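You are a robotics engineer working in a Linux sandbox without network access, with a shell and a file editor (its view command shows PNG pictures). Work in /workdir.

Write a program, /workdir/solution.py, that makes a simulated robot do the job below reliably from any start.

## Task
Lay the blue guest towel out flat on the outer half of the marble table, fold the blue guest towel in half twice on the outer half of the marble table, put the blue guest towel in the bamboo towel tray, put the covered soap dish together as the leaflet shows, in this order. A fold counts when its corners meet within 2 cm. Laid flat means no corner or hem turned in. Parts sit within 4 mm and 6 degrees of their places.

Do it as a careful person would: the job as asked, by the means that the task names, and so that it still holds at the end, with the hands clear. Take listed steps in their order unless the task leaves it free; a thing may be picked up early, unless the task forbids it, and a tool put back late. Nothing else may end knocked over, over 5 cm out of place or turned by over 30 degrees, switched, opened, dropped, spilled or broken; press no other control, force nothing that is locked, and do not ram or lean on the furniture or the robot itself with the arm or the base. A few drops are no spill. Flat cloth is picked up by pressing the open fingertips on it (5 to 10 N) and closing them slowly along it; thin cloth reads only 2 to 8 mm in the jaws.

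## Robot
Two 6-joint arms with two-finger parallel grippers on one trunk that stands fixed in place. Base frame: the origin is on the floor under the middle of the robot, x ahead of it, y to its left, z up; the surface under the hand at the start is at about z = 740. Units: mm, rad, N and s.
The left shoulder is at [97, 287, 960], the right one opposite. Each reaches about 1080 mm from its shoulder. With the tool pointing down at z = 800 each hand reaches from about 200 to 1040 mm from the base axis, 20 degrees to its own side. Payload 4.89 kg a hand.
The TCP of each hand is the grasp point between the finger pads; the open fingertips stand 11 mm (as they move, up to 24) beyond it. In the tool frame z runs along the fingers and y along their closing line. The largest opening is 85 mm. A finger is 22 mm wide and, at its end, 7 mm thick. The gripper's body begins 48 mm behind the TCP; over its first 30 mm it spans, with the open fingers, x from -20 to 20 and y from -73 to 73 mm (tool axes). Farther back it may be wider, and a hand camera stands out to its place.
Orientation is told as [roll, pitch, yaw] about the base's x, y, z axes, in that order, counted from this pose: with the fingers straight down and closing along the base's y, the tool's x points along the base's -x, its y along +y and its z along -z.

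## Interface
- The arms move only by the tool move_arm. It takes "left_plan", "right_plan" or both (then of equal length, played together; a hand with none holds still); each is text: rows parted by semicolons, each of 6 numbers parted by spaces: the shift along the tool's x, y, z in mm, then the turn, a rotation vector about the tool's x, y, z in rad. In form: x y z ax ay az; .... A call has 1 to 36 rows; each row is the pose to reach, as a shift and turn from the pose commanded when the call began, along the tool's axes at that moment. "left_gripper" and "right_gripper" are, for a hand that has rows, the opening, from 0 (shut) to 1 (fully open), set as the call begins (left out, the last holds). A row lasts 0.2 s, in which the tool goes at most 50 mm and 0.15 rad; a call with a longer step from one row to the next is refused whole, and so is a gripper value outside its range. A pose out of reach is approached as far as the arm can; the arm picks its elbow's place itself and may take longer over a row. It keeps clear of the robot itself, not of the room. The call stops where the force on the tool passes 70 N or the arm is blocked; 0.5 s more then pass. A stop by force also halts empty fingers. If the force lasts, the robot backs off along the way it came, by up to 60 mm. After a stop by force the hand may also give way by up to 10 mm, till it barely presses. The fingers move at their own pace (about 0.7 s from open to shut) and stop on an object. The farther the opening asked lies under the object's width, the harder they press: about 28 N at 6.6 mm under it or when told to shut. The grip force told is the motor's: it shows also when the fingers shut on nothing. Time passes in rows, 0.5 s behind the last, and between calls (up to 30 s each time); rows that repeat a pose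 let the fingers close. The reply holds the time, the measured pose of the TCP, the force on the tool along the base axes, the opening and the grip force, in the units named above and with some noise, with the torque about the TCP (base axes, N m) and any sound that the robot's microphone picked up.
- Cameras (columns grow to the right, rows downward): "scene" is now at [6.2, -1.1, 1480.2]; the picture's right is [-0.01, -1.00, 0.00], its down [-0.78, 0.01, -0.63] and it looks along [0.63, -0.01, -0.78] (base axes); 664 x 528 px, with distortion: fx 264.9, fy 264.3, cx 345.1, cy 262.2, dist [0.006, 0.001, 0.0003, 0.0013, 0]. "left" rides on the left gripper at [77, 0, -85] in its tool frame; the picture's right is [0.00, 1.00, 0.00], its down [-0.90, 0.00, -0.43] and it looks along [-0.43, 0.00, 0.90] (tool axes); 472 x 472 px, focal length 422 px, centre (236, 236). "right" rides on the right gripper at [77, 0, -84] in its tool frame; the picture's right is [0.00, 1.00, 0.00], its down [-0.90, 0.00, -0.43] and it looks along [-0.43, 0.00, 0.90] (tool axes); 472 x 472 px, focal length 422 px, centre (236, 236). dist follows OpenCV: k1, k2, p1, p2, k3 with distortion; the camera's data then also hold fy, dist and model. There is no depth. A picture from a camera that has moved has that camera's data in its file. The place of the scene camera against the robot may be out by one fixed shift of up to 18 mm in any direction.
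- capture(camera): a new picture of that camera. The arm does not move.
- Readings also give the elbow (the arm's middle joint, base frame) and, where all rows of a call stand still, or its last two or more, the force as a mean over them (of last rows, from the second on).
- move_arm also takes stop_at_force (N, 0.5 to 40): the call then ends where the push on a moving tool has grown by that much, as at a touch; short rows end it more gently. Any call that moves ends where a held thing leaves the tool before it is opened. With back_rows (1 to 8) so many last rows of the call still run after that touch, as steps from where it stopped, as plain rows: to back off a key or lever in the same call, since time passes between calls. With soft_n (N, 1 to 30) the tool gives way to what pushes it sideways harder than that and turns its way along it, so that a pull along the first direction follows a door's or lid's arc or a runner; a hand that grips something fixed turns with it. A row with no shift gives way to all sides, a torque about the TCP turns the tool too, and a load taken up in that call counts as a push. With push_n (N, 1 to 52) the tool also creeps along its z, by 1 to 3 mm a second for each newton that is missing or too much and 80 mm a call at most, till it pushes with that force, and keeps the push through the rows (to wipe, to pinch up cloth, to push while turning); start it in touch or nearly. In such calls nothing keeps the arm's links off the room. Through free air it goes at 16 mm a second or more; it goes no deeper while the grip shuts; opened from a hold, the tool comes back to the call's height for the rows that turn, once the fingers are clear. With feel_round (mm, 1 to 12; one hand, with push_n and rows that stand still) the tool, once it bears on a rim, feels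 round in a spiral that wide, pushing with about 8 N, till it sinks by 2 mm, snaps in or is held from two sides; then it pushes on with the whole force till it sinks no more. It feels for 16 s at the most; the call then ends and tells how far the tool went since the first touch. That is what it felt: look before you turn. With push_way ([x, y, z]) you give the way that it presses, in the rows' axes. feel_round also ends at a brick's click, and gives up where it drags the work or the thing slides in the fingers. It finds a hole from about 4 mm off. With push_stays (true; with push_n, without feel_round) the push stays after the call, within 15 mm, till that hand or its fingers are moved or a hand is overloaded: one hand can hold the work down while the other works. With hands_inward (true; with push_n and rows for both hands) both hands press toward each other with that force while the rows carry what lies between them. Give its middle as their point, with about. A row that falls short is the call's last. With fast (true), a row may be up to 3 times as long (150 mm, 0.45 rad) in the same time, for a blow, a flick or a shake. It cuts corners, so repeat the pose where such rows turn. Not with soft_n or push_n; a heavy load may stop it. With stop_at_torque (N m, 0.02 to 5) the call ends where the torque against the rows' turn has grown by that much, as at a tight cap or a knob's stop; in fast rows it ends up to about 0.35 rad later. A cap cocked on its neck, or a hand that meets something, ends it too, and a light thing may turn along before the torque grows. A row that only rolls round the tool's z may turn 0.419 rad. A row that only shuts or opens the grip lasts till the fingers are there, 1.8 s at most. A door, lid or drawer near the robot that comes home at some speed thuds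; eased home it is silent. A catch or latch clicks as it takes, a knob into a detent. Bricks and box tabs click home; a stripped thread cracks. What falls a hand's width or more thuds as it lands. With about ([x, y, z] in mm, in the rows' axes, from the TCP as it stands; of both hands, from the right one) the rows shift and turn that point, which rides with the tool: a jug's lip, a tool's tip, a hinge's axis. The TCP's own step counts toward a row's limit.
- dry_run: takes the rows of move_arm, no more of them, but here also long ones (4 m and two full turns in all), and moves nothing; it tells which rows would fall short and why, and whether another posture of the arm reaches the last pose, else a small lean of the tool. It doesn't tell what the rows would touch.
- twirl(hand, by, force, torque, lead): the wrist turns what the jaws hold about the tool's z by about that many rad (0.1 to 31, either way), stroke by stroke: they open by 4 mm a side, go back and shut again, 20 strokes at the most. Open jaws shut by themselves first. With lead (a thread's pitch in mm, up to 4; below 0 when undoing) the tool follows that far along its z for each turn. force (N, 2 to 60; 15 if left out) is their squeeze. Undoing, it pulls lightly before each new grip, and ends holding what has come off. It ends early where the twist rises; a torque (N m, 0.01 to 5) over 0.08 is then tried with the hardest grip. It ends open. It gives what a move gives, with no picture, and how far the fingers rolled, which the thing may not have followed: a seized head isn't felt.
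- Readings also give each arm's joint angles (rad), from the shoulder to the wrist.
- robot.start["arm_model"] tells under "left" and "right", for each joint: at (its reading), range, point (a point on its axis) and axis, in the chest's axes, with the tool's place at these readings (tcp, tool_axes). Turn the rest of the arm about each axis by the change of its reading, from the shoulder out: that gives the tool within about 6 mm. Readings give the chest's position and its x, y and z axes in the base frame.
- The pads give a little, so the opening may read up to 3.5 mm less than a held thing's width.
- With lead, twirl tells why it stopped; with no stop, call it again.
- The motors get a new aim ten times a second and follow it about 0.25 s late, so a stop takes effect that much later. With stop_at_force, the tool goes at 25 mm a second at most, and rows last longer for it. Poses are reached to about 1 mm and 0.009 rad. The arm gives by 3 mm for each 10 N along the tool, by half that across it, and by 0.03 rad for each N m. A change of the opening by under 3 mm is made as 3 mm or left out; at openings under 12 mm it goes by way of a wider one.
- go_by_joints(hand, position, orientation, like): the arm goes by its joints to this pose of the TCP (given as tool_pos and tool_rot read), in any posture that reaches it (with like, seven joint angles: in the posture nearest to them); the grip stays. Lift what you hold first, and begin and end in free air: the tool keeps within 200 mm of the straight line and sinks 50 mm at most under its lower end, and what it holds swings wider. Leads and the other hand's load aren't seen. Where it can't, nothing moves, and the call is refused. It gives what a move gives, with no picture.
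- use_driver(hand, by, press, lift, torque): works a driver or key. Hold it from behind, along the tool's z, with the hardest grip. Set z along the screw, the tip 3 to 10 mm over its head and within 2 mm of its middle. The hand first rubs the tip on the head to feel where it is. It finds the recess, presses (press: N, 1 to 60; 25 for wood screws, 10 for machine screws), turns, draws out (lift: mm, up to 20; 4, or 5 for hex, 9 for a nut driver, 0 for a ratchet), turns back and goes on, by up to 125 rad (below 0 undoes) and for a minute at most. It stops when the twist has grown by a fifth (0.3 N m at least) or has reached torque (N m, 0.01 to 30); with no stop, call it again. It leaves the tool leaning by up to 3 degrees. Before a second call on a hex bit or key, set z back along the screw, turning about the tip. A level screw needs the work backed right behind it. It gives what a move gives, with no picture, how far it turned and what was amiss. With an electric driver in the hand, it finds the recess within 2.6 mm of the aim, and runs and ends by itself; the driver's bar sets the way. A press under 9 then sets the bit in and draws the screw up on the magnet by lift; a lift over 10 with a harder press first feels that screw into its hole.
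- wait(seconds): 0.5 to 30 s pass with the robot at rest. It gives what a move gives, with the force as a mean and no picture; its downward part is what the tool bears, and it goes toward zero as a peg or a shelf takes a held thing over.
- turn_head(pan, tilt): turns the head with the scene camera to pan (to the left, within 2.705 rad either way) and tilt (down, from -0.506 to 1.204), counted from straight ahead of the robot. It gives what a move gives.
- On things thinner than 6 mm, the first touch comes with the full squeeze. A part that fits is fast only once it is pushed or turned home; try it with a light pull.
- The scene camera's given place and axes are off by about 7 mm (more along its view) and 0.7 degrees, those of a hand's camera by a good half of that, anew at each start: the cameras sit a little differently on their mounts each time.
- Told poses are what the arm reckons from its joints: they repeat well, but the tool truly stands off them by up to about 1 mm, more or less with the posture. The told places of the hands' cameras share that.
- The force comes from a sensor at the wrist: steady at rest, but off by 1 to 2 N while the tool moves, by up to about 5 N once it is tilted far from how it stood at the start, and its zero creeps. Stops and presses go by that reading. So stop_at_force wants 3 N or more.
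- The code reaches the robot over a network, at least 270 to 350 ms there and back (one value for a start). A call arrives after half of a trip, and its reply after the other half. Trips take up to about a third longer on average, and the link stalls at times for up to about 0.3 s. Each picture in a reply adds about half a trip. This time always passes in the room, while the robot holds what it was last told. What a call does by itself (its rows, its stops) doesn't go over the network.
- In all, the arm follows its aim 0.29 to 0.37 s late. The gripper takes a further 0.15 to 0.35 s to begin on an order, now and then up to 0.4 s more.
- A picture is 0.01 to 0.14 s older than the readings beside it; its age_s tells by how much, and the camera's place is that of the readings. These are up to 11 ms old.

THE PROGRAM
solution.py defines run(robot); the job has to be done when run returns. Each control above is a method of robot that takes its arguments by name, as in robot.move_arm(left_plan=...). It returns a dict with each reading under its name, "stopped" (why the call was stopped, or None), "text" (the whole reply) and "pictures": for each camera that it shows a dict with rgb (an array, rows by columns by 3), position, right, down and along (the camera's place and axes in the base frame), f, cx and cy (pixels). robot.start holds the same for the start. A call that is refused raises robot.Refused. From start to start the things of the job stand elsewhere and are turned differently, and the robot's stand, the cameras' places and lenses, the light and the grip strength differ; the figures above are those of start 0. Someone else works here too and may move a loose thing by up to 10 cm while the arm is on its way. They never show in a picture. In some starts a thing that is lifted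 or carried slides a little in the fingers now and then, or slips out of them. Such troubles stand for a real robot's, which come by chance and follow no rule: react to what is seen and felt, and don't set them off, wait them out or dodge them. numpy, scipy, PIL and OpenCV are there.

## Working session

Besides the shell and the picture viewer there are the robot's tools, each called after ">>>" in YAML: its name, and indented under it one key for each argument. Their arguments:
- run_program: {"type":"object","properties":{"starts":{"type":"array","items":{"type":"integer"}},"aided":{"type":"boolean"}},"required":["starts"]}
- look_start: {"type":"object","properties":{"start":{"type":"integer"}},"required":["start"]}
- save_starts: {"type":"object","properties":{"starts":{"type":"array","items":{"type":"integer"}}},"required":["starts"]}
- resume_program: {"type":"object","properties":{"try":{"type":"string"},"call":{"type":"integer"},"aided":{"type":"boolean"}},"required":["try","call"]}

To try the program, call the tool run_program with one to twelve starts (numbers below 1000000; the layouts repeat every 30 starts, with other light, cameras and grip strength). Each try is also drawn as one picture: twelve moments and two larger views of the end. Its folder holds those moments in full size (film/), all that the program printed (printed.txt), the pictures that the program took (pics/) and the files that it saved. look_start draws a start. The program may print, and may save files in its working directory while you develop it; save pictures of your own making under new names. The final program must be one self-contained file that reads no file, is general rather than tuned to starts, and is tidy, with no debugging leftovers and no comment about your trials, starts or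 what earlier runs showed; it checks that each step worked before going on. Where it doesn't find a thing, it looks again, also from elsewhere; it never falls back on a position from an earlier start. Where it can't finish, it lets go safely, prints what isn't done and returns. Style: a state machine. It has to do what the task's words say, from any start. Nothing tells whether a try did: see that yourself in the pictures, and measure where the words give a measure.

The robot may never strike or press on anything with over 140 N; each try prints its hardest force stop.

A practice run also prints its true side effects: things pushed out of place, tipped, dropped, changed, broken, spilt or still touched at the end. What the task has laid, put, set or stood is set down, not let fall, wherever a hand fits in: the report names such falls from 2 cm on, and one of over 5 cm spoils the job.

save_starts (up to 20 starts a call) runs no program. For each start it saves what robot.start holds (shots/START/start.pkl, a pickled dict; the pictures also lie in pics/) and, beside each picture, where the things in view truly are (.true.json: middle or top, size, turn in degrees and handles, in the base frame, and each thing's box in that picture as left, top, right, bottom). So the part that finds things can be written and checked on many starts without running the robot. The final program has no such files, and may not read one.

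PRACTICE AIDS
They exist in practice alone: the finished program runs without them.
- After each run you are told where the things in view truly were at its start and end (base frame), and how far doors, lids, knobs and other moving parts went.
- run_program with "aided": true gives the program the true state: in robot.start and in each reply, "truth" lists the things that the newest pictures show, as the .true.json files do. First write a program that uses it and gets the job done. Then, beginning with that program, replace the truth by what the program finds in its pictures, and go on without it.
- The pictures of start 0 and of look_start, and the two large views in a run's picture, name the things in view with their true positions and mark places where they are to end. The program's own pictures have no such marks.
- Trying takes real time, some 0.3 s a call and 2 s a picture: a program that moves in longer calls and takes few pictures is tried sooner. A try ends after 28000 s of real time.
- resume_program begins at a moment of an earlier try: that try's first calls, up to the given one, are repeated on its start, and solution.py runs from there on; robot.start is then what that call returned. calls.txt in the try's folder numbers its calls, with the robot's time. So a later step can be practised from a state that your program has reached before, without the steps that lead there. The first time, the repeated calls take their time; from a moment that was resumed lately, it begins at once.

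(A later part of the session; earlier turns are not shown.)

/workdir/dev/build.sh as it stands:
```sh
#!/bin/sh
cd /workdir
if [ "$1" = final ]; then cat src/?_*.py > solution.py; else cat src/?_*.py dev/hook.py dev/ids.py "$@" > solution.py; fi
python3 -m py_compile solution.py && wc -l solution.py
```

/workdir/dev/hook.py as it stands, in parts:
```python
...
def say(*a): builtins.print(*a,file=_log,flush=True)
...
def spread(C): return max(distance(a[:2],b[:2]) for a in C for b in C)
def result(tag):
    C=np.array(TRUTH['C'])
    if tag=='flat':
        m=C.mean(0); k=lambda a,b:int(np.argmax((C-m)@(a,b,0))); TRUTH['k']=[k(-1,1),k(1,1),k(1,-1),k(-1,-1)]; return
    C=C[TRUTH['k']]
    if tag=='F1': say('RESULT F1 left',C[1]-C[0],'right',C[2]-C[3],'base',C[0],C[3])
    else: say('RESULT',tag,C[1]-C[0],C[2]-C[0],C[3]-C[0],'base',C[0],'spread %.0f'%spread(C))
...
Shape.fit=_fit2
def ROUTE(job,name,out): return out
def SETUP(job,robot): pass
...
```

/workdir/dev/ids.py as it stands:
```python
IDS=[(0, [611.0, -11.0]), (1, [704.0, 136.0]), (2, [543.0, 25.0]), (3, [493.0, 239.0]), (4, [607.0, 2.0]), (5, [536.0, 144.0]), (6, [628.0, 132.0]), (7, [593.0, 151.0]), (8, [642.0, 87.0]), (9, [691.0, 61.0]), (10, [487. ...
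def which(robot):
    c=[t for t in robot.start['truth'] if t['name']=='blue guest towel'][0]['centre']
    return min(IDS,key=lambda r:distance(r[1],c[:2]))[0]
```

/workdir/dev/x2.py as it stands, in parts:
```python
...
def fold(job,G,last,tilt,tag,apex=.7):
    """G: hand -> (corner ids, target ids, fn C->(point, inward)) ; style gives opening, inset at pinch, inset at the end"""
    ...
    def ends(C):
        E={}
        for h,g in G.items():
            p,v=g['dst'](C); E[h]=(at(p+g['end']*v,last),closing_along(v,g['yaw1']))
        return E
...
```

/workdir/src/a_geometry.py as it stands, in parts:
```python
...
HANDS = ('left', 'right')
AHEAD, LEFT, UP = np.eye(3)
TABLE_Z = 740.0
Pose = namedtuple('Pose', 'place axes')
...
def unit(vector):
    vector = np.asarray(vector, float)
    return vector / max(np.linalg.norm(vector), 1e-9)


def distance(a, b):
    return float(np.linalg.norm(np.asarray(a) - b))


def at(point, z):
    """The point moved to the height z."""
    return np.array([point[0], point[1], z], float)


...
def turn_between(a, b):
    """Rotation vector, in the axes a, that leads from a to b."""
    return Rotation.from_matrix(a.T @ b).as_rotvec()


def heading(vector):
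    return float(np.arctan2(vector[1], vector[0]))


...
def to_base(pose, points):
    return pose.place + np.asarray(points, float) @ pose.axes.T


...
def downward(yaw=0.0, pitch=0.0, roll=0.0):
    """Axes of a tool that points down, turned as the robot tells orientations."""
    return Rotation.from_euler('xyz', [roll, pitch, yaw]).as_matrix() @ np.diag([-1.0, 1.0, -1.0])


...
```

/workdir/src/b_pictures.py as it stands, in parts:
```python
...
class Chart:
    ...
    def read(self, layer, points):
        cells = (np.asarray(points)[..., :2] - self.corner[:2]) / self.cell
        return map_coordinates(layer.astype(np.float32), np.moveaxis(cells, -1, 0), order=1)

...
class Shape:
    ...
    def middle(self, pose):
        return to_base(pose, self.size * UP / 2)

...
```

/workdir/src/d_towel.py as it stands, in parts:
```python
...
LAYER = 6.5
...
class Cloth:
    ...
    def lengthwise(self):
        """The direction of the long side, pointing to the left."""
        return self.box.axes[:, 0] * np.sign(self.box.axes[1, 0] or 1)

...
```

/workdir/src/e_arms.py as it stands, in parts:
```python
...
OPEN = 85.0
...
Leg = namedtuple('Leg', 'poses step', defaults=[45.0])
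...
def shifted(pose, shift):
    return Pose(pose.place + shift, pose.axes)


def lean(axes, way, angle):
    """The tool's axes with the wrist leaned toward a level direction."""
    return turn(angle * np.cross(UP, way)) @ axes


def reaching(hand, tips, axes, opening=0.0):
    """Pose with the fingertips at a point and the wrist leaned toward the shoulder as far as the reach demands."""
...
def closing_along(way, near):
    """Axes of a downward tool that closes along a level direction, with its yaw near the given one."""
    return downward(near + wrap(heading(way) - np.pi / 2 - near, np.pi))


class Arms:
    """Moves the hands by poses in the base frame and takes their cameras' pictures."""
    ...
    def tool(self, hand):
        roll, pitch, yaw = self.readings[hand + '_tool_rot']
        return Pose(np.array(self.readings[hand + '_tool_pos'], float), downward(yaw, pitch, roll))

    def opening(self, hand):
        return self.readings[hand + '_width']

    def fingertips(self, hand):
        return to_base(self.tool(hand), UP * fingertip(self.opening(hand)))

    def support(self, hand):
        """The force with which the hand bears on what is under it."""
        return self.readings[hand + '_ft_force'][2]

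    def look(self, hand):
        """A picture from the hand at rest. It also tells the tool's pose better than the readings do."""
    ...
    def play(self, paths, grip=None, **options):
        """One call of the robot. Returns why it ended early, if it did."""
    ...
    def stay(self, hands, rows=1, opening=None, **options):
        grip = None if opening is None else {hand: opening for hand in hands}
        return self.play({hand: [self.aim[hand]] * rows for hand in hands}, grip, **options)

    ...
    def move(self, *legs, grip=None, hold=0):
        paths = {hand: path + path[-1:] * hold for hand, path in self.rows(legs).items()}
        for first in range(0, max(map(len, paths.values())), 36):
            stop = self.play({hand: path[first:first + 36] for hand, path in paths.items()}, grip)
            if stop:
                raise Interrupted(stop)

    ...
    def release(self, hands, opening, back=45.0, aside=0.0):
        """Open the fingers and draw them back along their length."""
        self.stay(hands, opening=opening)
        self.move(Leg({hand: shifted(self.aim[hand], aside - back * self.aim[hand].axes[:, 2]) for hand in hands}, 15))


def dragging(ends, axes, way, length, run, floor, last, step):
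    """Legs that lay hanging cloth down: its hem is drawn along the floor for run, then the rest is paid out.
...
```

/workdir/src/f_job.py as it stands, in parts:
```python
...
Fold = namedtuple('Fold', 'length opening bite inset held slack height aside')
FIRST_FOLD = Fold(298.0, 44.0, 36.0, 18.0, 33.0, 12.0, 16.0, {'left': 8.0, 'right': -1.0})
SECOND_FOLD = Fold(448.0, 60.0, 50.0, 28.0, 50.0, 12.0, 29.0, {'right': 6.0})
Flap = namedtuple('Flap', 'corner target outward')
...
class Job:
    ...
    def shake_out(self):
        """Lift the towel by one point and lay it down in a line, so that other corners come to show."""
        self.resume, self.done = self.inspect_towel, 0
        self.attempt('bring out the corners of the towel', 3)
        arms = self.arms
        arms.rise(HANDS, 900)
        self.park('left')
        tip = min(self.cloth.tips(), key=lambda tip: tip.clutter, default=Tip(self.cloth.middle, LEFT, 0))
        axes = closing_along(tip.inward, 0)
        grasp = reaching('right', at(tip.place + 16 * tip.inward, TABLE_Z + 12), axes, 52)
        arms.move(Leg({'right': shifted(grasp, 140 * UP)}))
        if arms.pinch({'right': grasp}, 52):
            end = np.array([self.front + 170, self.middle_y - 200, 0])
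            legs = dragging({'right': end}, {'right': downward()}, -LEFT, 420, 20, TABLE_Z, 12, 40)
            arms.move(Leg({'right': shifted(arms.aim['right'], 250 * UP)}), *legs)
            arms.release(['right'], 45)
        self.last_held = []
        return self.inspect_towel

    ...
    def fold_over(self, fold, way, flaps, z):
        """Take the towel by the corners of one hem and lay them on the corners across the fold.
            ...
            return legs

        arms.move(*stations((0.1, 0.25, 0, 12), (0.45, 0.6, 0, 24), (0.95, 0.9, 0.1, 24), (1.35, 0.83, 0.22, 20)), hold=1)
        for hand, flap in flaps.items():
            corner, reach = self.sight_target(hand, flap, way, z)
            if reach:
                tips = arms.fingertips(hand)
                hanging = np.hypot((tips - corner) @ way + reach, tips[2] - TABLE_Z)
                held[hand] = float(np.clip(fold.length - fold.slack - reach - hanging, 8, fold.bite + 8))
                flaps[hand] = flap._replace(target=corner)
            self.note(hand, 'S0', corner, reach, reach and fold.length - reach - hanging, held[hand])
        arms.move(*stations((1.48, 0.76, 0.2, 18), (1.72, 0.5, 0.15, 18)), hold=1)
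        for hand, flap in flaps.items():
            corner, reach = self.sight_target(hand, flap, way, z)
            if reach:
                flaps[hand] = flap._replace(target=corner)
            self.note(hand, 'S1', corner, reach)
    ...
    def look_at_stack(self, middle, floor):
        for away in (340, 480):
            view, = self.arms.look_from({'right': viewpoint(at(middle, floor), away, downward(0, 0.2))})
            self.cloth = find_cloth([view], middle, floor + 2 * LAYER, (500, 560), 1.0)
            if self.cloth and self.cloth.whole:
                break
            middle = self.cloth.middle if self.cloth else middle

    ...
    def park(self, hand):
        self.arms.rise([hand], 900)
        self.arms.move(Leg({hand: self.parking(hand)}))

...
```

```bash
cd /workdir; cat src/d_towel.py; cat dev/mock2.py; cat dev/v1.py; ls runs/013_start13; cat runs/013_start13/log.txt | tail -60
```

```text
# ---------------------------------------------------------------- the towel

TOWEL_LENGTH, TOWEL_WIDTH = 448.0, 298.0
LAYER = 6.5

End = namedtuple('End', 'middle width')
Tip = namedtuple('Tip', 'place inward clutter')


class Cloth:
    """The towel's outline in a chart."""

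    def __init__(self, chart, mask):
        self.chart = chart
        contour = max(cv2.findContours(mask.astype(np.uint8), cv2.RETR_EXTERNAL, cv2.CHAIN_APPROX_NONE)[0], key=len)
        self.mask = cv2.drawContours(np.zeros(mask.shape, np.uint8), [contour], -1, 1, cv2.FILLED) > 0
        cells = contour[:, 0, ::-1]
        in_view = cv2.erode(chart.seen.astype(np.uint8), np.ones((7, 7)), borderValue=0)[tuple(cells.T)] > 0
        self.whole = bool(in_view.all())
        self.outline = chart.place(cells[in_view])
        self.middle = chart.points[self.mask].mean(0)
        self.area = self.mask.sum() * chart.cell ** 2
        self.box, self.length, self.width = chart.box(self.mask)

    def around(self, point, radius):
        """Share of the disc round a point that the cloth covers, and the way to that cloth's middle."""
        offsets = np.mgrid[-radius:radius:25j, -radius:radius:25j, 0:1].reshape(3, -1).T
        offsets = offsets[np.linalg.norm(offsets, axis=1) <= radius]
        covered = self.chart.read(self.mask, point + offsets)
        return covered.mean(), unit(covered @ offsets)

    def tips(self):
        """The points that stick out of the outline; a free, smooth corner has little clutter."""
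        hull = cv2.convexHull(self.outline[:, :2].astype(np.float32), returnPoints=False)[:, 0]
        sharpness = [(self.around(point, 22)[0] + self.around(point, 45)[0], k) for k, point in
                     enumerate(self.outline[hull])]
        tips = []
        for score, k in sorted(sharpness):
            point = self.outline[hull[k]]
            if score < 0.8 and all(distance(point, tip.place) > 60 for tip in tips):
                crowding = np.mean([self.around(point, radius)[0] for radius in (45, 90)])
                tips.append(Tip(point, self.around(point, 45)[1], crowding + self.wrinkles(point)))
        return tips

    def wrinkles(self, point):
        """How uneven the cloth's shading is near a point."""
        inner = cv2.erode(self.mask.astype(np.uint8), np.ones((7, 7))) > 0
        inner &= np.linalg.norm(self.chart.points - point, axis=-1) < 65
        slope = np.hypot(*np.gradient(np.log(brightness(self.chart.rgb) + 10), self.chart.cell))
        return float(min(4 * slope[inner].mean(), 0.12)) if inner.any() else 0.12

    def lengthwise(self):
        """The direction of the long side, pointing to the left."""
        return self.box.axes[:, 0] * np.sign(self.box.axes[1, 0] or 1)

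    def end(self, outward):
        """The middle of the edge that faces outward and the cloth's width near it, or None if not in view."""
        across = np.cross(UP, outward)
        ahead, aside = self.outline @ outward, self.outline @ across
        depth = ahead.max() - ahead
        flanks = aside[(depth > 30) & (depth < 90)]
        if len(flanks) < 20 or np.ptp(flanks) < 80:
            return None
        split = (flanks.min() + flanks.max()) / 2
        low, high = np.median(flanks[flanks < split]), np.median(flanks[flanks > split])
        edge = ahead[(depth < 60) & (abs(aside - (low + high) / 2) < 0.35 * (high - low))]
        if len(edge) < 20:
            return None
        return End(at(edge.mean() * outward + (low + high) / 2 * across, TABLE_Z), float(high - low))

    def corner(self, first, second, near):
        """Where the two straight edges next to a corner meet, and how much of its tip is missing.

        first and second are roughly the edges' outward normals; near is roughly the corner.
        """
        nearby = self.outline[np.linalg.norm((self.outline - near)[:, :2], axis=1) < 110]
        if len(nearby) < 20:
            return None, np.inf
        tip = nearby[np.argmax(nearby @ (first + second))]
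        lines = []
        for normal, along in ((first, second), (second, first)):
            back, inset = (tip - nearby) @ along, (tip - nearby) @ normal
            edge = (back > 12) & (back < 70) & (inset < back)
            if edge.sum() < 8:
                return None, np.inf
            lines.append(np.polyfit(back[edge], inset[edge], 1))
        (slope_a, inset_a), (slope_b, inset_b) = lines
        insets = np.linalg.solve([[1, -slope_a], [-slope_b, 1]], [inset_a, inset_b])
        point = tip - insets[0] * first - insets[1] * second
        return point, distance(point, tip) + 30 * abs(slope_a + slope_b)

    def corners(self):
        """The four corners in turn, the first two on one short side, and the worst flaw among them."""
        along, across = self.box.axes[:, 0], self.box.axes[:, 1]
        found = [self.corner(a * along, b * across, to_base(self.box, (a * self.length / 2, b * self.width / 2, 0)))
                 for a, b in ((1, 1), (1, -1), (-1, -1), (-1, 1))]
        return [point for point, _ in found], max(flaw for _, flaw in found)

    def lies_flat(self):
        corners, flaw = self.corners()
        if not self.whole or flaw > 20:
            return False
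        sides = np.linalg.norm(corners - np.roll(corners, -1, 0), axis=1)
        return bool((sides > np.tile([TOWEL_WIDTH - 20, TOWEL_LENGTH - 28], 2)).all()
                    and self.area > 0.9 * TOWEL_LENGTH * TOWEL_WIDTH)


def find_cloth(views, middle, z, size=(560, 760), cell=1.5):
    chart = Chart(views, middle, size, z, cell)
    blue = blueness(chart.rgb)
    patches = chart.blobs(blue > 45, 4000, speck=3)
    if not patches:
        return None
    return Cloth(chart, chart.blobs(blue > 0.45 * np.median(blue[patches[0]]), 4000, speck=3)[0])


def find_tips(views, middle):
    """Tips of the towel's outline; those that two cameras show are placed where their rays meet."""
    sightings = []
    for view in views:
        cloth = find_cloth([view], middle, TABLE_Z + LAYER)
        sightings += [(tip, view) for tip in (cloth.tips() if cloth else [])]
    tips = []
    for tip, view in sorted(sightings, key=lambda entry: distance(entry[0].place, entry[1].camera.place)):
        if any(distance(tip.place[:2], known.place[:2]) < 55 for known in tips):
            continue
        ray = view.camera.place - tip.place
        for twin, other in sightings:
            if other is not view and distance(twin.place, tip.place) < 55:
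                rays = np.c_[ray, twin.place - other.camera.place]
                shares = np.linalg.lstsq(rays, twin.place - tip.place, rcond=None)[0]
                if distance(rays @ shares, twin.place - tip.place) < 10:
                    rise = np.clip(shares[0] * ray[2], 0, 40)
                    tip = Tip(tip.place + ray * rise / ray[2], tip.inward, (tip.clutter + twin.clutter) / 2)
                break
        tips.append(tip)
    return sorted(tips, key=lambda tip: tip.clutter)
"""Kinematic stand-in with a crude renderer; the towel's shape is scripted by the job's state."""
import pickle,json,numpy as np,sys,os,cv2
G={'__name__':'sol'}
os.makedirs('/tmp/mock',exist_ok=True); os.chdir('/tmp/mock')
exec(compile(open('/workdir/solution.py').read(),'solution.py','exec'),G)
globals().update({k:v for k,v in G.items() if not k.startswith('__') and k!='print'})
class Refused(Exception): pass
class Mock:
    Refused=Refused
    def __init__(s,n):
        s.start=pickle.load(open(f'/workdir/shots/{n}/start.pkl','rb'))
        T=json.load(open(f'/workdir/shots/{n}/pics/000_scene.true.json'))['things']
        s.o={k:v for k,v in s.start.items() if k not in('pictures','arm_model')}
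        s.P={h:Pose(np.array(s.o[h+'_tool_pos']),downward(*s.o[h+'_tool_rot'][::-1])) for h in HANDS}
        s.things=[]; s.held=None; s.start['truth']=T
        for t in T:
            sh={'bamboo drain grid':GRID,'lavender guest soap':SOAP,'china soap dish cover':COVER,'china soap dish':DISH,'soap board':BOARD,'bamboo towel tray':TRAY}.get(t['name'])
            if sh: s.things.append([sh,level(np.array(t['centre'])-UP*(14 if sh is TRAY else sh.size[2]/2),np.radians(t['yaw']+(90 if sh is BOARD else 0)))])
            if sh is BOARD: s.tx,s.ty=t['centre'][0]+5,t['centre'][1]-355
        c=np.array([s.tx,s.ty,746.]); s.towel=c+np.array([[-110,-100,0],[-50,0,0],[-60,120,0],[20,60,0],[110,20,0],[90,-70,0],[0,-60,0]])
    def rect(s,c,a,b,z): s.towel=at(c,z)+np.array([[-a,-b,0],[-a,b,0],[a,b,0],[a,-b,0]])/2
    def move_arm(s,**a):
        n=[]; st=s.spy.state; job=s.job
        for h in s.P:
            if h+'_plan' in a:
                rows=np.array([[float(v) for v in r.split()] for r in a[h+'_plan'].split(';')]); n.append(len(rows))
                assert 1<=len(rows)<=36
                q=np.vstack([np.zeros(6),rows])
                assert np.linalg.norm(np.diff(q[:,:3],axis=0),axis=1).max()<=50,'step'
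                r=Rotation.from_rotvec(q[:,3:]); assert (r[:-1].inv()*r[1:]).magnitude().max()<=.15+1e-6,'turn'
                if h+'_gripper' in a:
                    assert 0<=a[h+'_gripper']<=1; w=85*a[h+'_gripper']; was=s.o[h+'_gripper_force']; tip=to_base(s.P[h],UP*20); s.o[h+'_gripper_force']=0
                    if st=='fetch_part' and w<PARTS[job.seated].width:
                        th=min((t for t in s.things if t[0] is PARTS[job.seated].shape),key=lambda t:distance(t[1].place[:2],tip[:2])); s.held=(h,th,compose(inverse(s.P[h]),th[1])); w=PARTS[job.seated].width-1; s.o[h+'_gripper_force']=28
                    elif w==0:
                        w=5; s.o[h+'_gripper_force']=28
                        if st in('make_room','return_tray'): th=[t for t in s.things if t[0] is TRAY][0]; s.held=(h,th,compose(inverse(s.P[h]),th[1]))
                    elif was:
                        s.held=None
                        if st=='lay_out': s.rect((job.front+175,job.middle_y),296,446,746)
                        if st=='fold_lengthwise': s.rect((job.front+107,job.middle_y),150,446,746)
                        if st=='fold_across': s.rect(tip+85*LEFT,150,225,753)
                        if st=='stow': s.rect(job.tray.place,150,225,759)
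                    s.o[h+'_width']=w
                s.P[h]=compose(s.P[h],Pose(rows[-1,:3],turn(rows[-1,3:])))
                s.o[h+'_tool_pos']=list(s.P[h].place.round(1)); s.o[h+'_tool_rot']=list(Rotation.from_matrix(s.P[h].axes@np.diag([-1.,1,-1])).as_euler('xyz'))
                s.o[h+'_ft_force']=[0,0,7 if 'push_n' in a else 0]
                if s.held and s.held[0]==h:
                    old=s.held[1][1]; s.held[1][1]=compose(s.P[h],s.held[2])
                    if st=='return_tray': s.towel=s.towel+s.held[1][1].place-old.place
        assert len(set(n))==1
        s.o['t']+=.2*n[0]+1.0
        return dict(s.o,pictures={})
    def dry_run(s,**a): return dict(text='dry',stopped=None)
    def wait(s,seconds): return dict(s.o,pictures={})
    def capture(s,camera):
        s.o['t']+=.35; cam=compose(s.P[camera],CAMERA); im=np.full((1416,1416,3),(70,55,30),np.uint8)
        def poly(P,col,hull=True):
            own=to_own(cam,P)
            if own[:,2].min()<5:
                if not hull: return
                own=own[own[:,2]>5]
                if len(own)<3: return
            px=np.rint(((236+422*own[:,:2]/own[:,2:])*3-.5)*4).astype(np.int32)
            cv2.fillPoly(im,[cv2.convexHull(px) if hull else px],col,shift=2)
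        X,Y=np.meshgrid(np.linspace(s.tx-215,s.tx+600,12),np.linspace(s.ty-635,s.ty+635,12)); poly(np.c_[X.ravel(),Y.ravel(),X.ravel()*0+740],(225,225,220))
        col={TRAY:(190,140,70),BOARD:(150,160,170),DISH:(240,240,240),GRID:(170,110,50),SOAP:(180,140,210),COVER:(235,235,235)}
        L=sorted(s.things,key=lambda t:(t[0] not in(TRAY,BOARD),t[0] is not DISH,t[0].middle(t[1])[2]))
        for sh,p in L[:2]: poly(to_base(p,sh.vertices),col[sh])
        poly(s.towel,(70,130,200),False)
        for sh,p in L[2:]:
            for v,ch,c in sh.pieces[::-1]: poly(to_base(p,v),(60,100,190) if ch is blueness else col[sh])
        w=s.o[camera+'_width']
        for sd in(-1,1): poly(to_base(s.P[camera],prism(22,6.5,.5,-40,fingertip(w),(0,sd*(w/2+3.3)))),(60,60,60))
        im=cv2.resize(im,(472,472),interpolation=cv2.INTER_AREA); cv2.imwrite('/tmp/mock/%03d.png'%s.spy.n,im[...,::-1])
        return dict(text='taken',stopped=None,truth=[dict(name='blue guest towel',own_corners=s.towel[:4],lies_open=1)],pictures={camera:dict(rgb=im,position=cam.place,right=cam.axes[:,0],down=cam.axes[:,1],along=cam.axes[:,2],f=422,cx=236,cy=236)})
m=Mock(int(sys.argv[1])); old=G['SETUP']
def setup(job,robot): m.job=job; m.spy=job.arms.robot; old(job,robot)
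G['SETUP']=setup
G['calibrate']=lambda p: Calibration(EXACT_MOUNT,np.ones(3),1.0)
G['run'](m); print('sim time',m.o['t'])
from lib import *
import sys
run=sys.argv[1]; ims=[]
for spec in sys.argv[2].split(','):
    s,ns=spec.split(':')
    L=pickle.load(open(f'/workdir/runs/{run}_start{s}/log.pkl','rb'))
    for n in ns.split('+'):
        e=[e for e in L if e['n']==int(n)][0]
        im=e['pic']['rgb'].copy(); cv2.putText(im,f"{s}:{n} {e['tag']} {e['cam']}",(4,16),0,.55,(255,0,0),2); ims.append(im)
k=int(sys.argv[3]) if len(sys.argv)>3 else 3
while len(ims)%k: ims.append(ims[0]*0)
M=np.vstack([np.hstack(ims[i:i+k]) for i in range(0,len(ims),k)])
cv2.imwrite('/workdir/dev/a.png',M[...,::-1])
calls.txt
film
film.png
log.pkl
log.txt
pics
printed.txt
solution.py
   67 123.3  4 r [442.2 341.5 837.9] F[0 0 0] w50.2  
   68 125.4  6 r [529.  237.5 980.3] F[0 0 0] w84.8  
      towel [[421, 380, 746], [426, 366, 760], [425, 352, 743], [422, 357, 748]] 0.27
RESULT F2 [-3  5  5] [-4 28  3] [ 1 14 17] base [425 352 743] spread 28
    stack 234.3 152.0 True
STACK at call 69
CARRY crL False L 229 W 149
   70 128.7  9 r [475.5 158.  781.8] F[ 0 -1  1] w60.1  
   71 130.3  3 r [475.8 157.6 776.9] F[ 1 -1  1] w60.1 push_n push_way 
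   72 131.8  3 r [475.6 156.8 773.7] F[ 0 -4  5] w60.7 push_n push_way 
   73 134.0  4 r [476.1 157.3 772.1] F[ 0 -3  5] w49.5 push_n push_way 
   74 136.7  4 r [476.3 156.6 770.3] F[ 0 -3  5] w38.3 push_n push_way 
   75 139.1  4 r [476.4 157.3 769.1] F[ 0 -3  7] w26.7 push_n push_way 
   76 142.1  2 r [476.3 157.6 766.8] F[ 0 -2  7] w13.9 push_n push_way 
    C pinched [13.9]
      towel [[421, 379, 747], [424, 360, 761], [425, 350, 743], [422, 356, 749]] 0.26
RESULT pinched [-3  6  6] [-4 29  4] [-1 10 18] base [425 350 743] spread 29
   78 147.3 19 r [ 475.9  425.6 1006.5] F[0 0 0] w13.2  
      towel [[435, 433, 773], [432, 445, 802], [436, 412, 775], [439, 425, 773]] 0.07
RESULT hanging [ 3 13 -2] [-1 21 -2] [-4 33 27] base [436 412 775] spread 33
   80 153.2 22 r [474.7 156.6 777.4] F[0 0 1] w13.2  
      towel [[421, 382, 753], [417, 359, 762], [417, 362, 743], [423, 371, 748]] 0.26
RESULT laid [6 9 5] [ 4 20 10] [ 0 -3 19] base [417 362 743] spread 23
   82 155.4  1 r [474.7 156.8 777.5] F[ 0 -1  0] w47.9  
   83 156.9  3 r [474.2 131.2 813.7] F[ 0 -1  0] w47.9  
   84 159.2  6 r [523.8 262.  980.2] F[ 0 -1  0] w85.1  
      towel [[421, 382, 753], [417, 360, 762], [417, 362, 743], [423, 372, 748]] 0.26
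RESULT C crL [ 6 10  5] [ 4 20 10] [ 0 -2 19] base [417 362 743] spread 22
   86 163.8 16 r [ 515.4 -368.3 1042.8] F[0 0 0] w85.1  
    fit TRAY [ 547.2 -329.4  752.9] yaw 92.6 tilt 0.0 q 0.94 d [-0.1  0.  -0. ]
   88 167.1  9 r [ 553.9 -475.3  778.2] F[0 0 1] w30.4  
   89 168.8  1 r [ 553.8 -475.5  778.6] F[0 1 0] w5.9  
   90 171.0  6 r [ 552.7 -334.6  778.8] F[ 0 -3  4] w5.9  
   91 172.8  1 r [ 552.3 -334.3  778.3] F[0 0 0] w30.0  
   92 174.3  3 r [ 552.7 -334.4  822.9] F[0 0 0] w30.0  
   93 175.7  2 r [ 552.2 -334.1  900.5] F[0 0 0] w30.0  
CARRY hemK True L 232 W 146
   94 180.7 20 r [442.6 364.  779.6] F[-2  0  5] w62.0  
   95 182.9  3 r [442.8 362.4 775.2] F[-1  0  5] w62.0 push_n 
   96 184.5  3 r [442.8 362.8 774.1] F[-1  0  8] w62.4 push_n 
   97 188.3  2 r [443.4 363.2 776.3] F[ 1  2 11] w9.2 push_n 
    C pinched [9.2]
      towel [[426, 374, 742], [422, 363, 768], [418, 364, 742], [427, 369, 742]] 0.25
RESULT pinched [9 5 0] [ 8 10  0] [ 4 -1 26] base [418 364 742] spread 13
   99 195.3 28 r [ 508.2 -357.5 1012.3] F[0 1 0] w5.9  
      towel [[493, -348, 976], [487, -359, 1005], [394, -291, 754], [499, -355, 979]] 0.15
RESULT hanging [105 -64 225] [ 99 -57 222] [ 93 -68 251] base [ 394 -291  754] spread 123
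  101 201.4 23 r [ 501.7 -103.3  783.3] F[ 0 -2  5] w5.9  
      towel [[489, -96, 748], [480, -105, 776], [398, -252, 773], [485, -117, 747]] 0.27
RESULT laid [ 87 135 -26] [ 91 156 -25] [ 82 147   3] base [ 398 -252  773] spread 181
  103 205.1  1 r [ 501.5 -103.4  783.7] F[0 0 0] w47.9  
  104 206.7  3 r [ 501.5 -103.2  827.1] F[0 0 0] w47.9  
  105 208.8  6 r [ 578.2 -187.5  985.2] F[0 0 0] w84.8  
      towel [[484, -80, 749], [477, -90, 757], [398, -253, 772], [484, -123, 749]] 0.28
  107 211.3  5 r [ 545.3 -214.1 1126.2] F[0 0 0] w84.8  
RESULT C hemK [ 86 130 -23] [ 86 173 -23] [ 79 163 -15] base [ 398 -253  772] spread 193
!! Not done: fold the towel in half again
!! Not done: put the towel in the tray
!! Not done: put the soap dish together
wall 673
```

```bash
cd /workdir; python3 - <<'E'
import re
p='src/f_job.py'; s=open(p).read()
s=s.replace("FIRST_FOLD = Fold(298.0, 44.0, 36.0, 18.0, 33.0, 12.0, 16.0, {'left': 8.0, 'right': -1.0})","FIRST_FOLD = Fold(298.0, 44.0, 36.0, 18.0, 33.0, 3.0, 16.0, {'left': 12.0, 'right': -7.0})")
s=s.replace("SECOND_FOLD = Fold(448.0, 60.0, 50.0, 28.0, 50.0, 12.0, 29.0, {'right': 6.0})","SECOND_FOLD = Fold(448.0, 60.0, 50.0, 28.0, 38.0, 0.0, 29.0, {'left': 6.0, 'right': 6.0})")
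s=s.replace("fold.slack - reach - hanging, 8, fold.bite + 8))","fold.slack - reach - hanging, 16, fold.bite + 14))")
s=s.replace("""        self.park('left')
        if not self.fold_over(SECOND_FOLD, way, {'right': flap}, TABLE_Z + 1.5 * LAYER):
            return self.check_strip
""","""        hand, idle = HANDS if self.ends['left'][1] + self.ends['right'][1] > 0 else HANDS[::-1]
        self.park(idle)
        if not self.fold_over(SECOND_FOLD, way, {hand: flap}, TABLE_Z + 1.5 * LAYER):
            return self.check_strip
        if hand == 'left':
            self.park(hand)
""")
open(p,'w').write(s)
p='dev/hook.py'; s=open(p).read()
s=s.replace("def ROUTE(job,name,out): return out","""_play=Arms.play
def _play2(self,paths,grip=None,**o):
    stop=_play(self,paths,grip,**o)
    if stop and 'short' in stop:
        for h,p in paths.items(): say('    SHORT',h,p[-1].place,self.tool(h).place,turn_between(self.tool(h).axes,p[-1].axes)*57.3,np.array(self.readings[h+'_joint angles'])*57.3)
        say('    TEXT',self.readings['text'][:700].replace('\\n',' / '))
    return stop
Arms.play=_play2
def ROUTE(job,name,out): return out""")
open(p,'w').write(s)
E
cat > dev/carry.py <<'E'
# carry experiments
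BASE=dict(side=75,th=.6,w=60,gap=4,push=7,steps=4,hang=0.,lay=.6,run=45,back=50)
CV={'A':{}, 'B':dict(hang=-.5),'C':dict(hang=-.95),'D':dict(w=80),'E':dict(w=80,hang=-.6),'F':dict(side=42,hang=-.5),
    'G':dict(lay=.2),'H':dict(th=.85,w=70,hang=-.4,lay=.7),'I':dict(hang=.6),'J':dict(w=46,hang=-.5,steps=3),'L':dict(side=105,hang=-.5)}
def truth(job,hands=('right',)):
    for h in hands: job.arms.look(h)
def corners(): return np.array(TRUTH['C'])[TRUTH['k']]
def delta(name,before):
    C=corners(); d=(C-C[0])-(before-before[0]); say('DELTA',name,d[1,:2],d[2,:2],d[3,:2],'spread %.0f -> %.0f'%(spread(before),spread(C)))
def carry(job,name,dest,floor):
    if name=='K': return kclamp(job,dest,floor)
    arms=job.arms; v=dict(BASE,**CV[name]); th,w,gap=v['th'],v['w'],v['gap']; cl=job.cloth; before=corners()
    along=cl.lengthwise(); front=np.cross(UP,along); hem,cr=cl.end(along),cl.end(-along); L=distance(hem.middle,cr.middle); W=cr.width
    say('CARRY',name,'L %.0f W %.0f yaw %.1f'%(L,W,np.degrees(heading(along))-90))
    p=cr.middle+(W/2-v['side'])*front; o=-along; h='right'
    pose=reaching(h,at(p+o*(gap-w/2*np.cos(th)),TABLE_Z+5+w/2*np.sin(th)),lean(closing_along(o,0),o,th),w)
    arms.move(Leg({h:shifted(pose,60*UP)}),Leg({h:pose},20),grip={h:w})
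    opt=dict(push_n=v['push'],push_way=[float(x) for x in -arms.aim[h].axes[2]])
    for _ in range(4):
        arms.stay([h],3,**opt)
        if arms.support(h)>.5*v['push']: break
    for k in range(1,v['steps']): arms.stay([h],3,opening=w-(w-16)*k/v['steps'],**opt)
    arms.stay([h],2,opening=0,**opt); say('    C pinched',arms.opening(h)); truth(job); result('pinched')
    if arms.opening(h)<1.2: arms.release([h],w); job.look_at_stack(cl.middle,TABLE_Z); return
    A=arms.aim[h]; tips=arms.fingertips(h); hang=L-.6*(w-gap)+12
    way=-LEFT if floor==TABLE_Z else -job.tray.axes[:,0]; ax=closing_along(way,0)
    end=at(dest+(W/2-v['side'])*np.cross(UP,-way)+way*(hang-L/2),0)
    legs=dragging({h:end},{h:ax},way,hang,v['run'],floor,18,20)
    for k,f in enumerate((0,0,0,0,.15,.6,1,1)):
        legs[k]=Leg({h:reaching(h,to_base(legs[k].poses[h],UP*24),lean(ax,way,v['hang']*(1-f)+v['lay']*f))},legs[k].step)
    arms.move(Leg({h:shifted(A,50*UP)},18),Leg({h:reaching(h,tips-v['back']*o+(hang-20)*UP,lean(closing_along(o,0),o,(th+v['hang'])/2))},30),
              Leg({h:reaching(h,tips-(v['back']+40)*o+(hang+45)*UP,lean(ax,way,v['hang']))},25),legs[0],hold=3); truth(job); result('hanging')
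    arms.move(*legs[1:]); truth(job); result('laid'); arms.release([h],48)
    job.look_at_stack(dest,floor); result('C '+name); delta(name,before)
def kclamp(job,dest,floor):
    arms=job.arms; cl=job.cloth; before=corners(); along=cl.lengthwise(); hem=cl.end(along); h='right'
    near=hem.middle[0]-hem.width/2; shift=np.array([job.front-45-near,-70,0]); say('CARRY K',shift)
    pose=reaching(h,at(cl.middle+15*AHEAD,TABLE_Z+32),downward(),OPEN)
    arms.move(Leg({h:shifted(pose,60*UP)}),Leg({h:pose},20),grip={h:OPEN})
    for _ in range(4):
        arms.stay([h],3,push_n=5)
        if arms.support(h)>3: break
    arms.play({h:[shifted(arms.aim[h],shift*k/10) for k in range(1,11)]},push_n=5); truth(job); result('slid'); job.park(h)
    h='left'; th=1.05; c=corners(); y=c[:,1].mean(); x=job.front-25
    ax=lean(downward(),LEFT,th); P=lambda dy,z,dx=0:Pose(np.array([x+dx,y+dy,z])-ax[:,2]*11,ax)
    arms.move(Leg({h:P(60,860)}),grip={h:OPEN}); truth(job,[h])
    arms.move(Leg({h:P(60,738)},30),Leg({h:P(-36,738)},15)); truth(job,[h]); result('round')
    arms.move(Leg({h:P(-30,750)},6)); arms.stay([h],2,opening=0); say('    C pinched',arms.opening(h)); truth(job,[h]); result('pinched')
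    tips=arms.fingertips(h); way=unit([-.5,.87,0]); hang=215
    end=at(dest+np.array([-55,70,0]),0); ax2=downward()
    legs=dragging({h:end},{h:ax2},way,hang,45,floor,20,20)
    for k,f in enumerate((0,0,0,0,.3,.7,1,1)):
        legs[k]=Leg({h:reaching(h,to_base(legs[k].poses[h],UP*24),lean(ax2,LEFT,.8*f))},legs[k].step)
    arms.move(Leg({h:shifted(arms.aim[h],60*UP)},18),Leg({h:reaching(h,tips+np.array([70,-60,hang+50]),ax2)},30),legs[0],hold=3); truth(job,[h]); result('hanging')
    arms.move(*legs[1:]); truth(job,[h]); result('laid'); arms.release([h],44); job.park(h)
    job.look_at_stack(dest,floor); result('C K'); delta('K',before)
E
cat > dev/x4.py <<'E'
VAR={0:'ABCDG',12:'BCEAH',4:'CAFBE',1:'DECJB',3:'EBHCA',13:'KBLFC',2:'HCBGD',7:'FDAEJ',18:'GJCHI',24:'JHELB',16:'KCDIF',27:'LEGAC'}
def SETUP(job,robot):
    job.id=which(robot); job.var=VAR[job.id]; say('start',job.id,job.var)
def ROUTE(job,name,out):
    if name=='fold_across' and out==job.check_stack:
        job.arms.robot.state='exp'; say('STACK at call',job.arms.robot.n); mid=job.cloth.middle+np.array([30,-20,0])
        for v in job.var:
            if not job.cloth or job.cloth.length>290 or job.cloth.width>200: break
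            carry(job,v,mid,TABLE_Z)
        return None
    if name in('fold_lengthwise','check_strip') and out==job.inspect_towel and job.tries['lay the towel out flat']>3: return None
    if name=='inspect_towel' and job.tries['lay the towel out flat']>4 and out!=job.fold_lengthwise: return None
    if name=='recover' and job.tries['move freely']>1: return None
    return out
E
dev/build.sh dev/carry.py dev/x4.py; for n in 0 13 3; do python3 dev/mock2.py $n | tail -3; grep -c DELTA /tmp/mock/log.txt; done; tail -20 /tmp/mock/log.txt
```

```text
1597 solution.py
Not done: put the towel in the tray
Not done: put the soap dish together
sim time 255.39999999999955
5
Not done: put the towel in the tray
Not done: put the soap dish together
sim time 283.24999999999983
5
Not done: put the towel in the tray
Not done: put the soap dish together
sim time 263.39999999999975
5
  134 240.6  3 r [351.9 349.  777.6] F[0 0 7] w60.0 push_n push_way 
  135 242.2  3 r [351.9 349.  777.6] F[0 0 7] w49.0 push_n push_way 
  136 243.8  3 r [351.9 349.  777.6] F[0 0 7] w38.0 push_n push_way 
  137 245.4  3 r [351.9 349.  777.6] F[0 0 7] w27.0 push_n push_way 
  138 246.8  2 r [351.9 349.  777.6] F[0 0 7] w5.0 push_n push_way 
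    C pinched 5
RESULT pinched [150   0   0] [ 150 -225    0] [   0 -225    0] base [276 563 753] spread 270
  140 252.1 20 r [376.2 570.3 997.7] F[0 0 0] w5.0  
RESULT hanging [150   0   0] [ 150 -225    0] [   0 -225    0] base [276 563 753] spread 270
  142 257.7 21 r [381.9 327.  777.8] F[0 0 0] w5.0  
RESULT laid [150   0   0] [ 150 -225    0] [   0 -225    0] base [276 563 753] spread 270
  144 259.2  1 r [381.9 327.  777.8] F[0 0 0] w48.0  
  145 260.8  3 r [381.9 301.6 814.9] F[0 0 0] w48.0  
  146 263.0  6 r [414.4 431.  980.6] F[0 0 0] w85.0  
RESULT C A [150   0   0] [ 150 -225    0] [   0 -225    0] base [276 563 753] spread 270
DELTA A [0 0] [0 0] [0 0] spread 270 -> 270
!! Not done: fold the towel in half again
!! Not done: put the towel in the tray
!! Not done: put the soap dish together
wall 2
```

```bash
cd /workdir; sed -i 's/mid=job.cloth.middle+np.array(\[30,-20,0\])/mid=np.array([job.front+135,job.limit-310,TABLE_Z])/' dev/x4.py; dev/build.sh dev/carry.py dev/x4.py; python3 dev/mock2.py 3 | tail -1
```

```text
1597 solution.py
sim time 155.94999999999987
```

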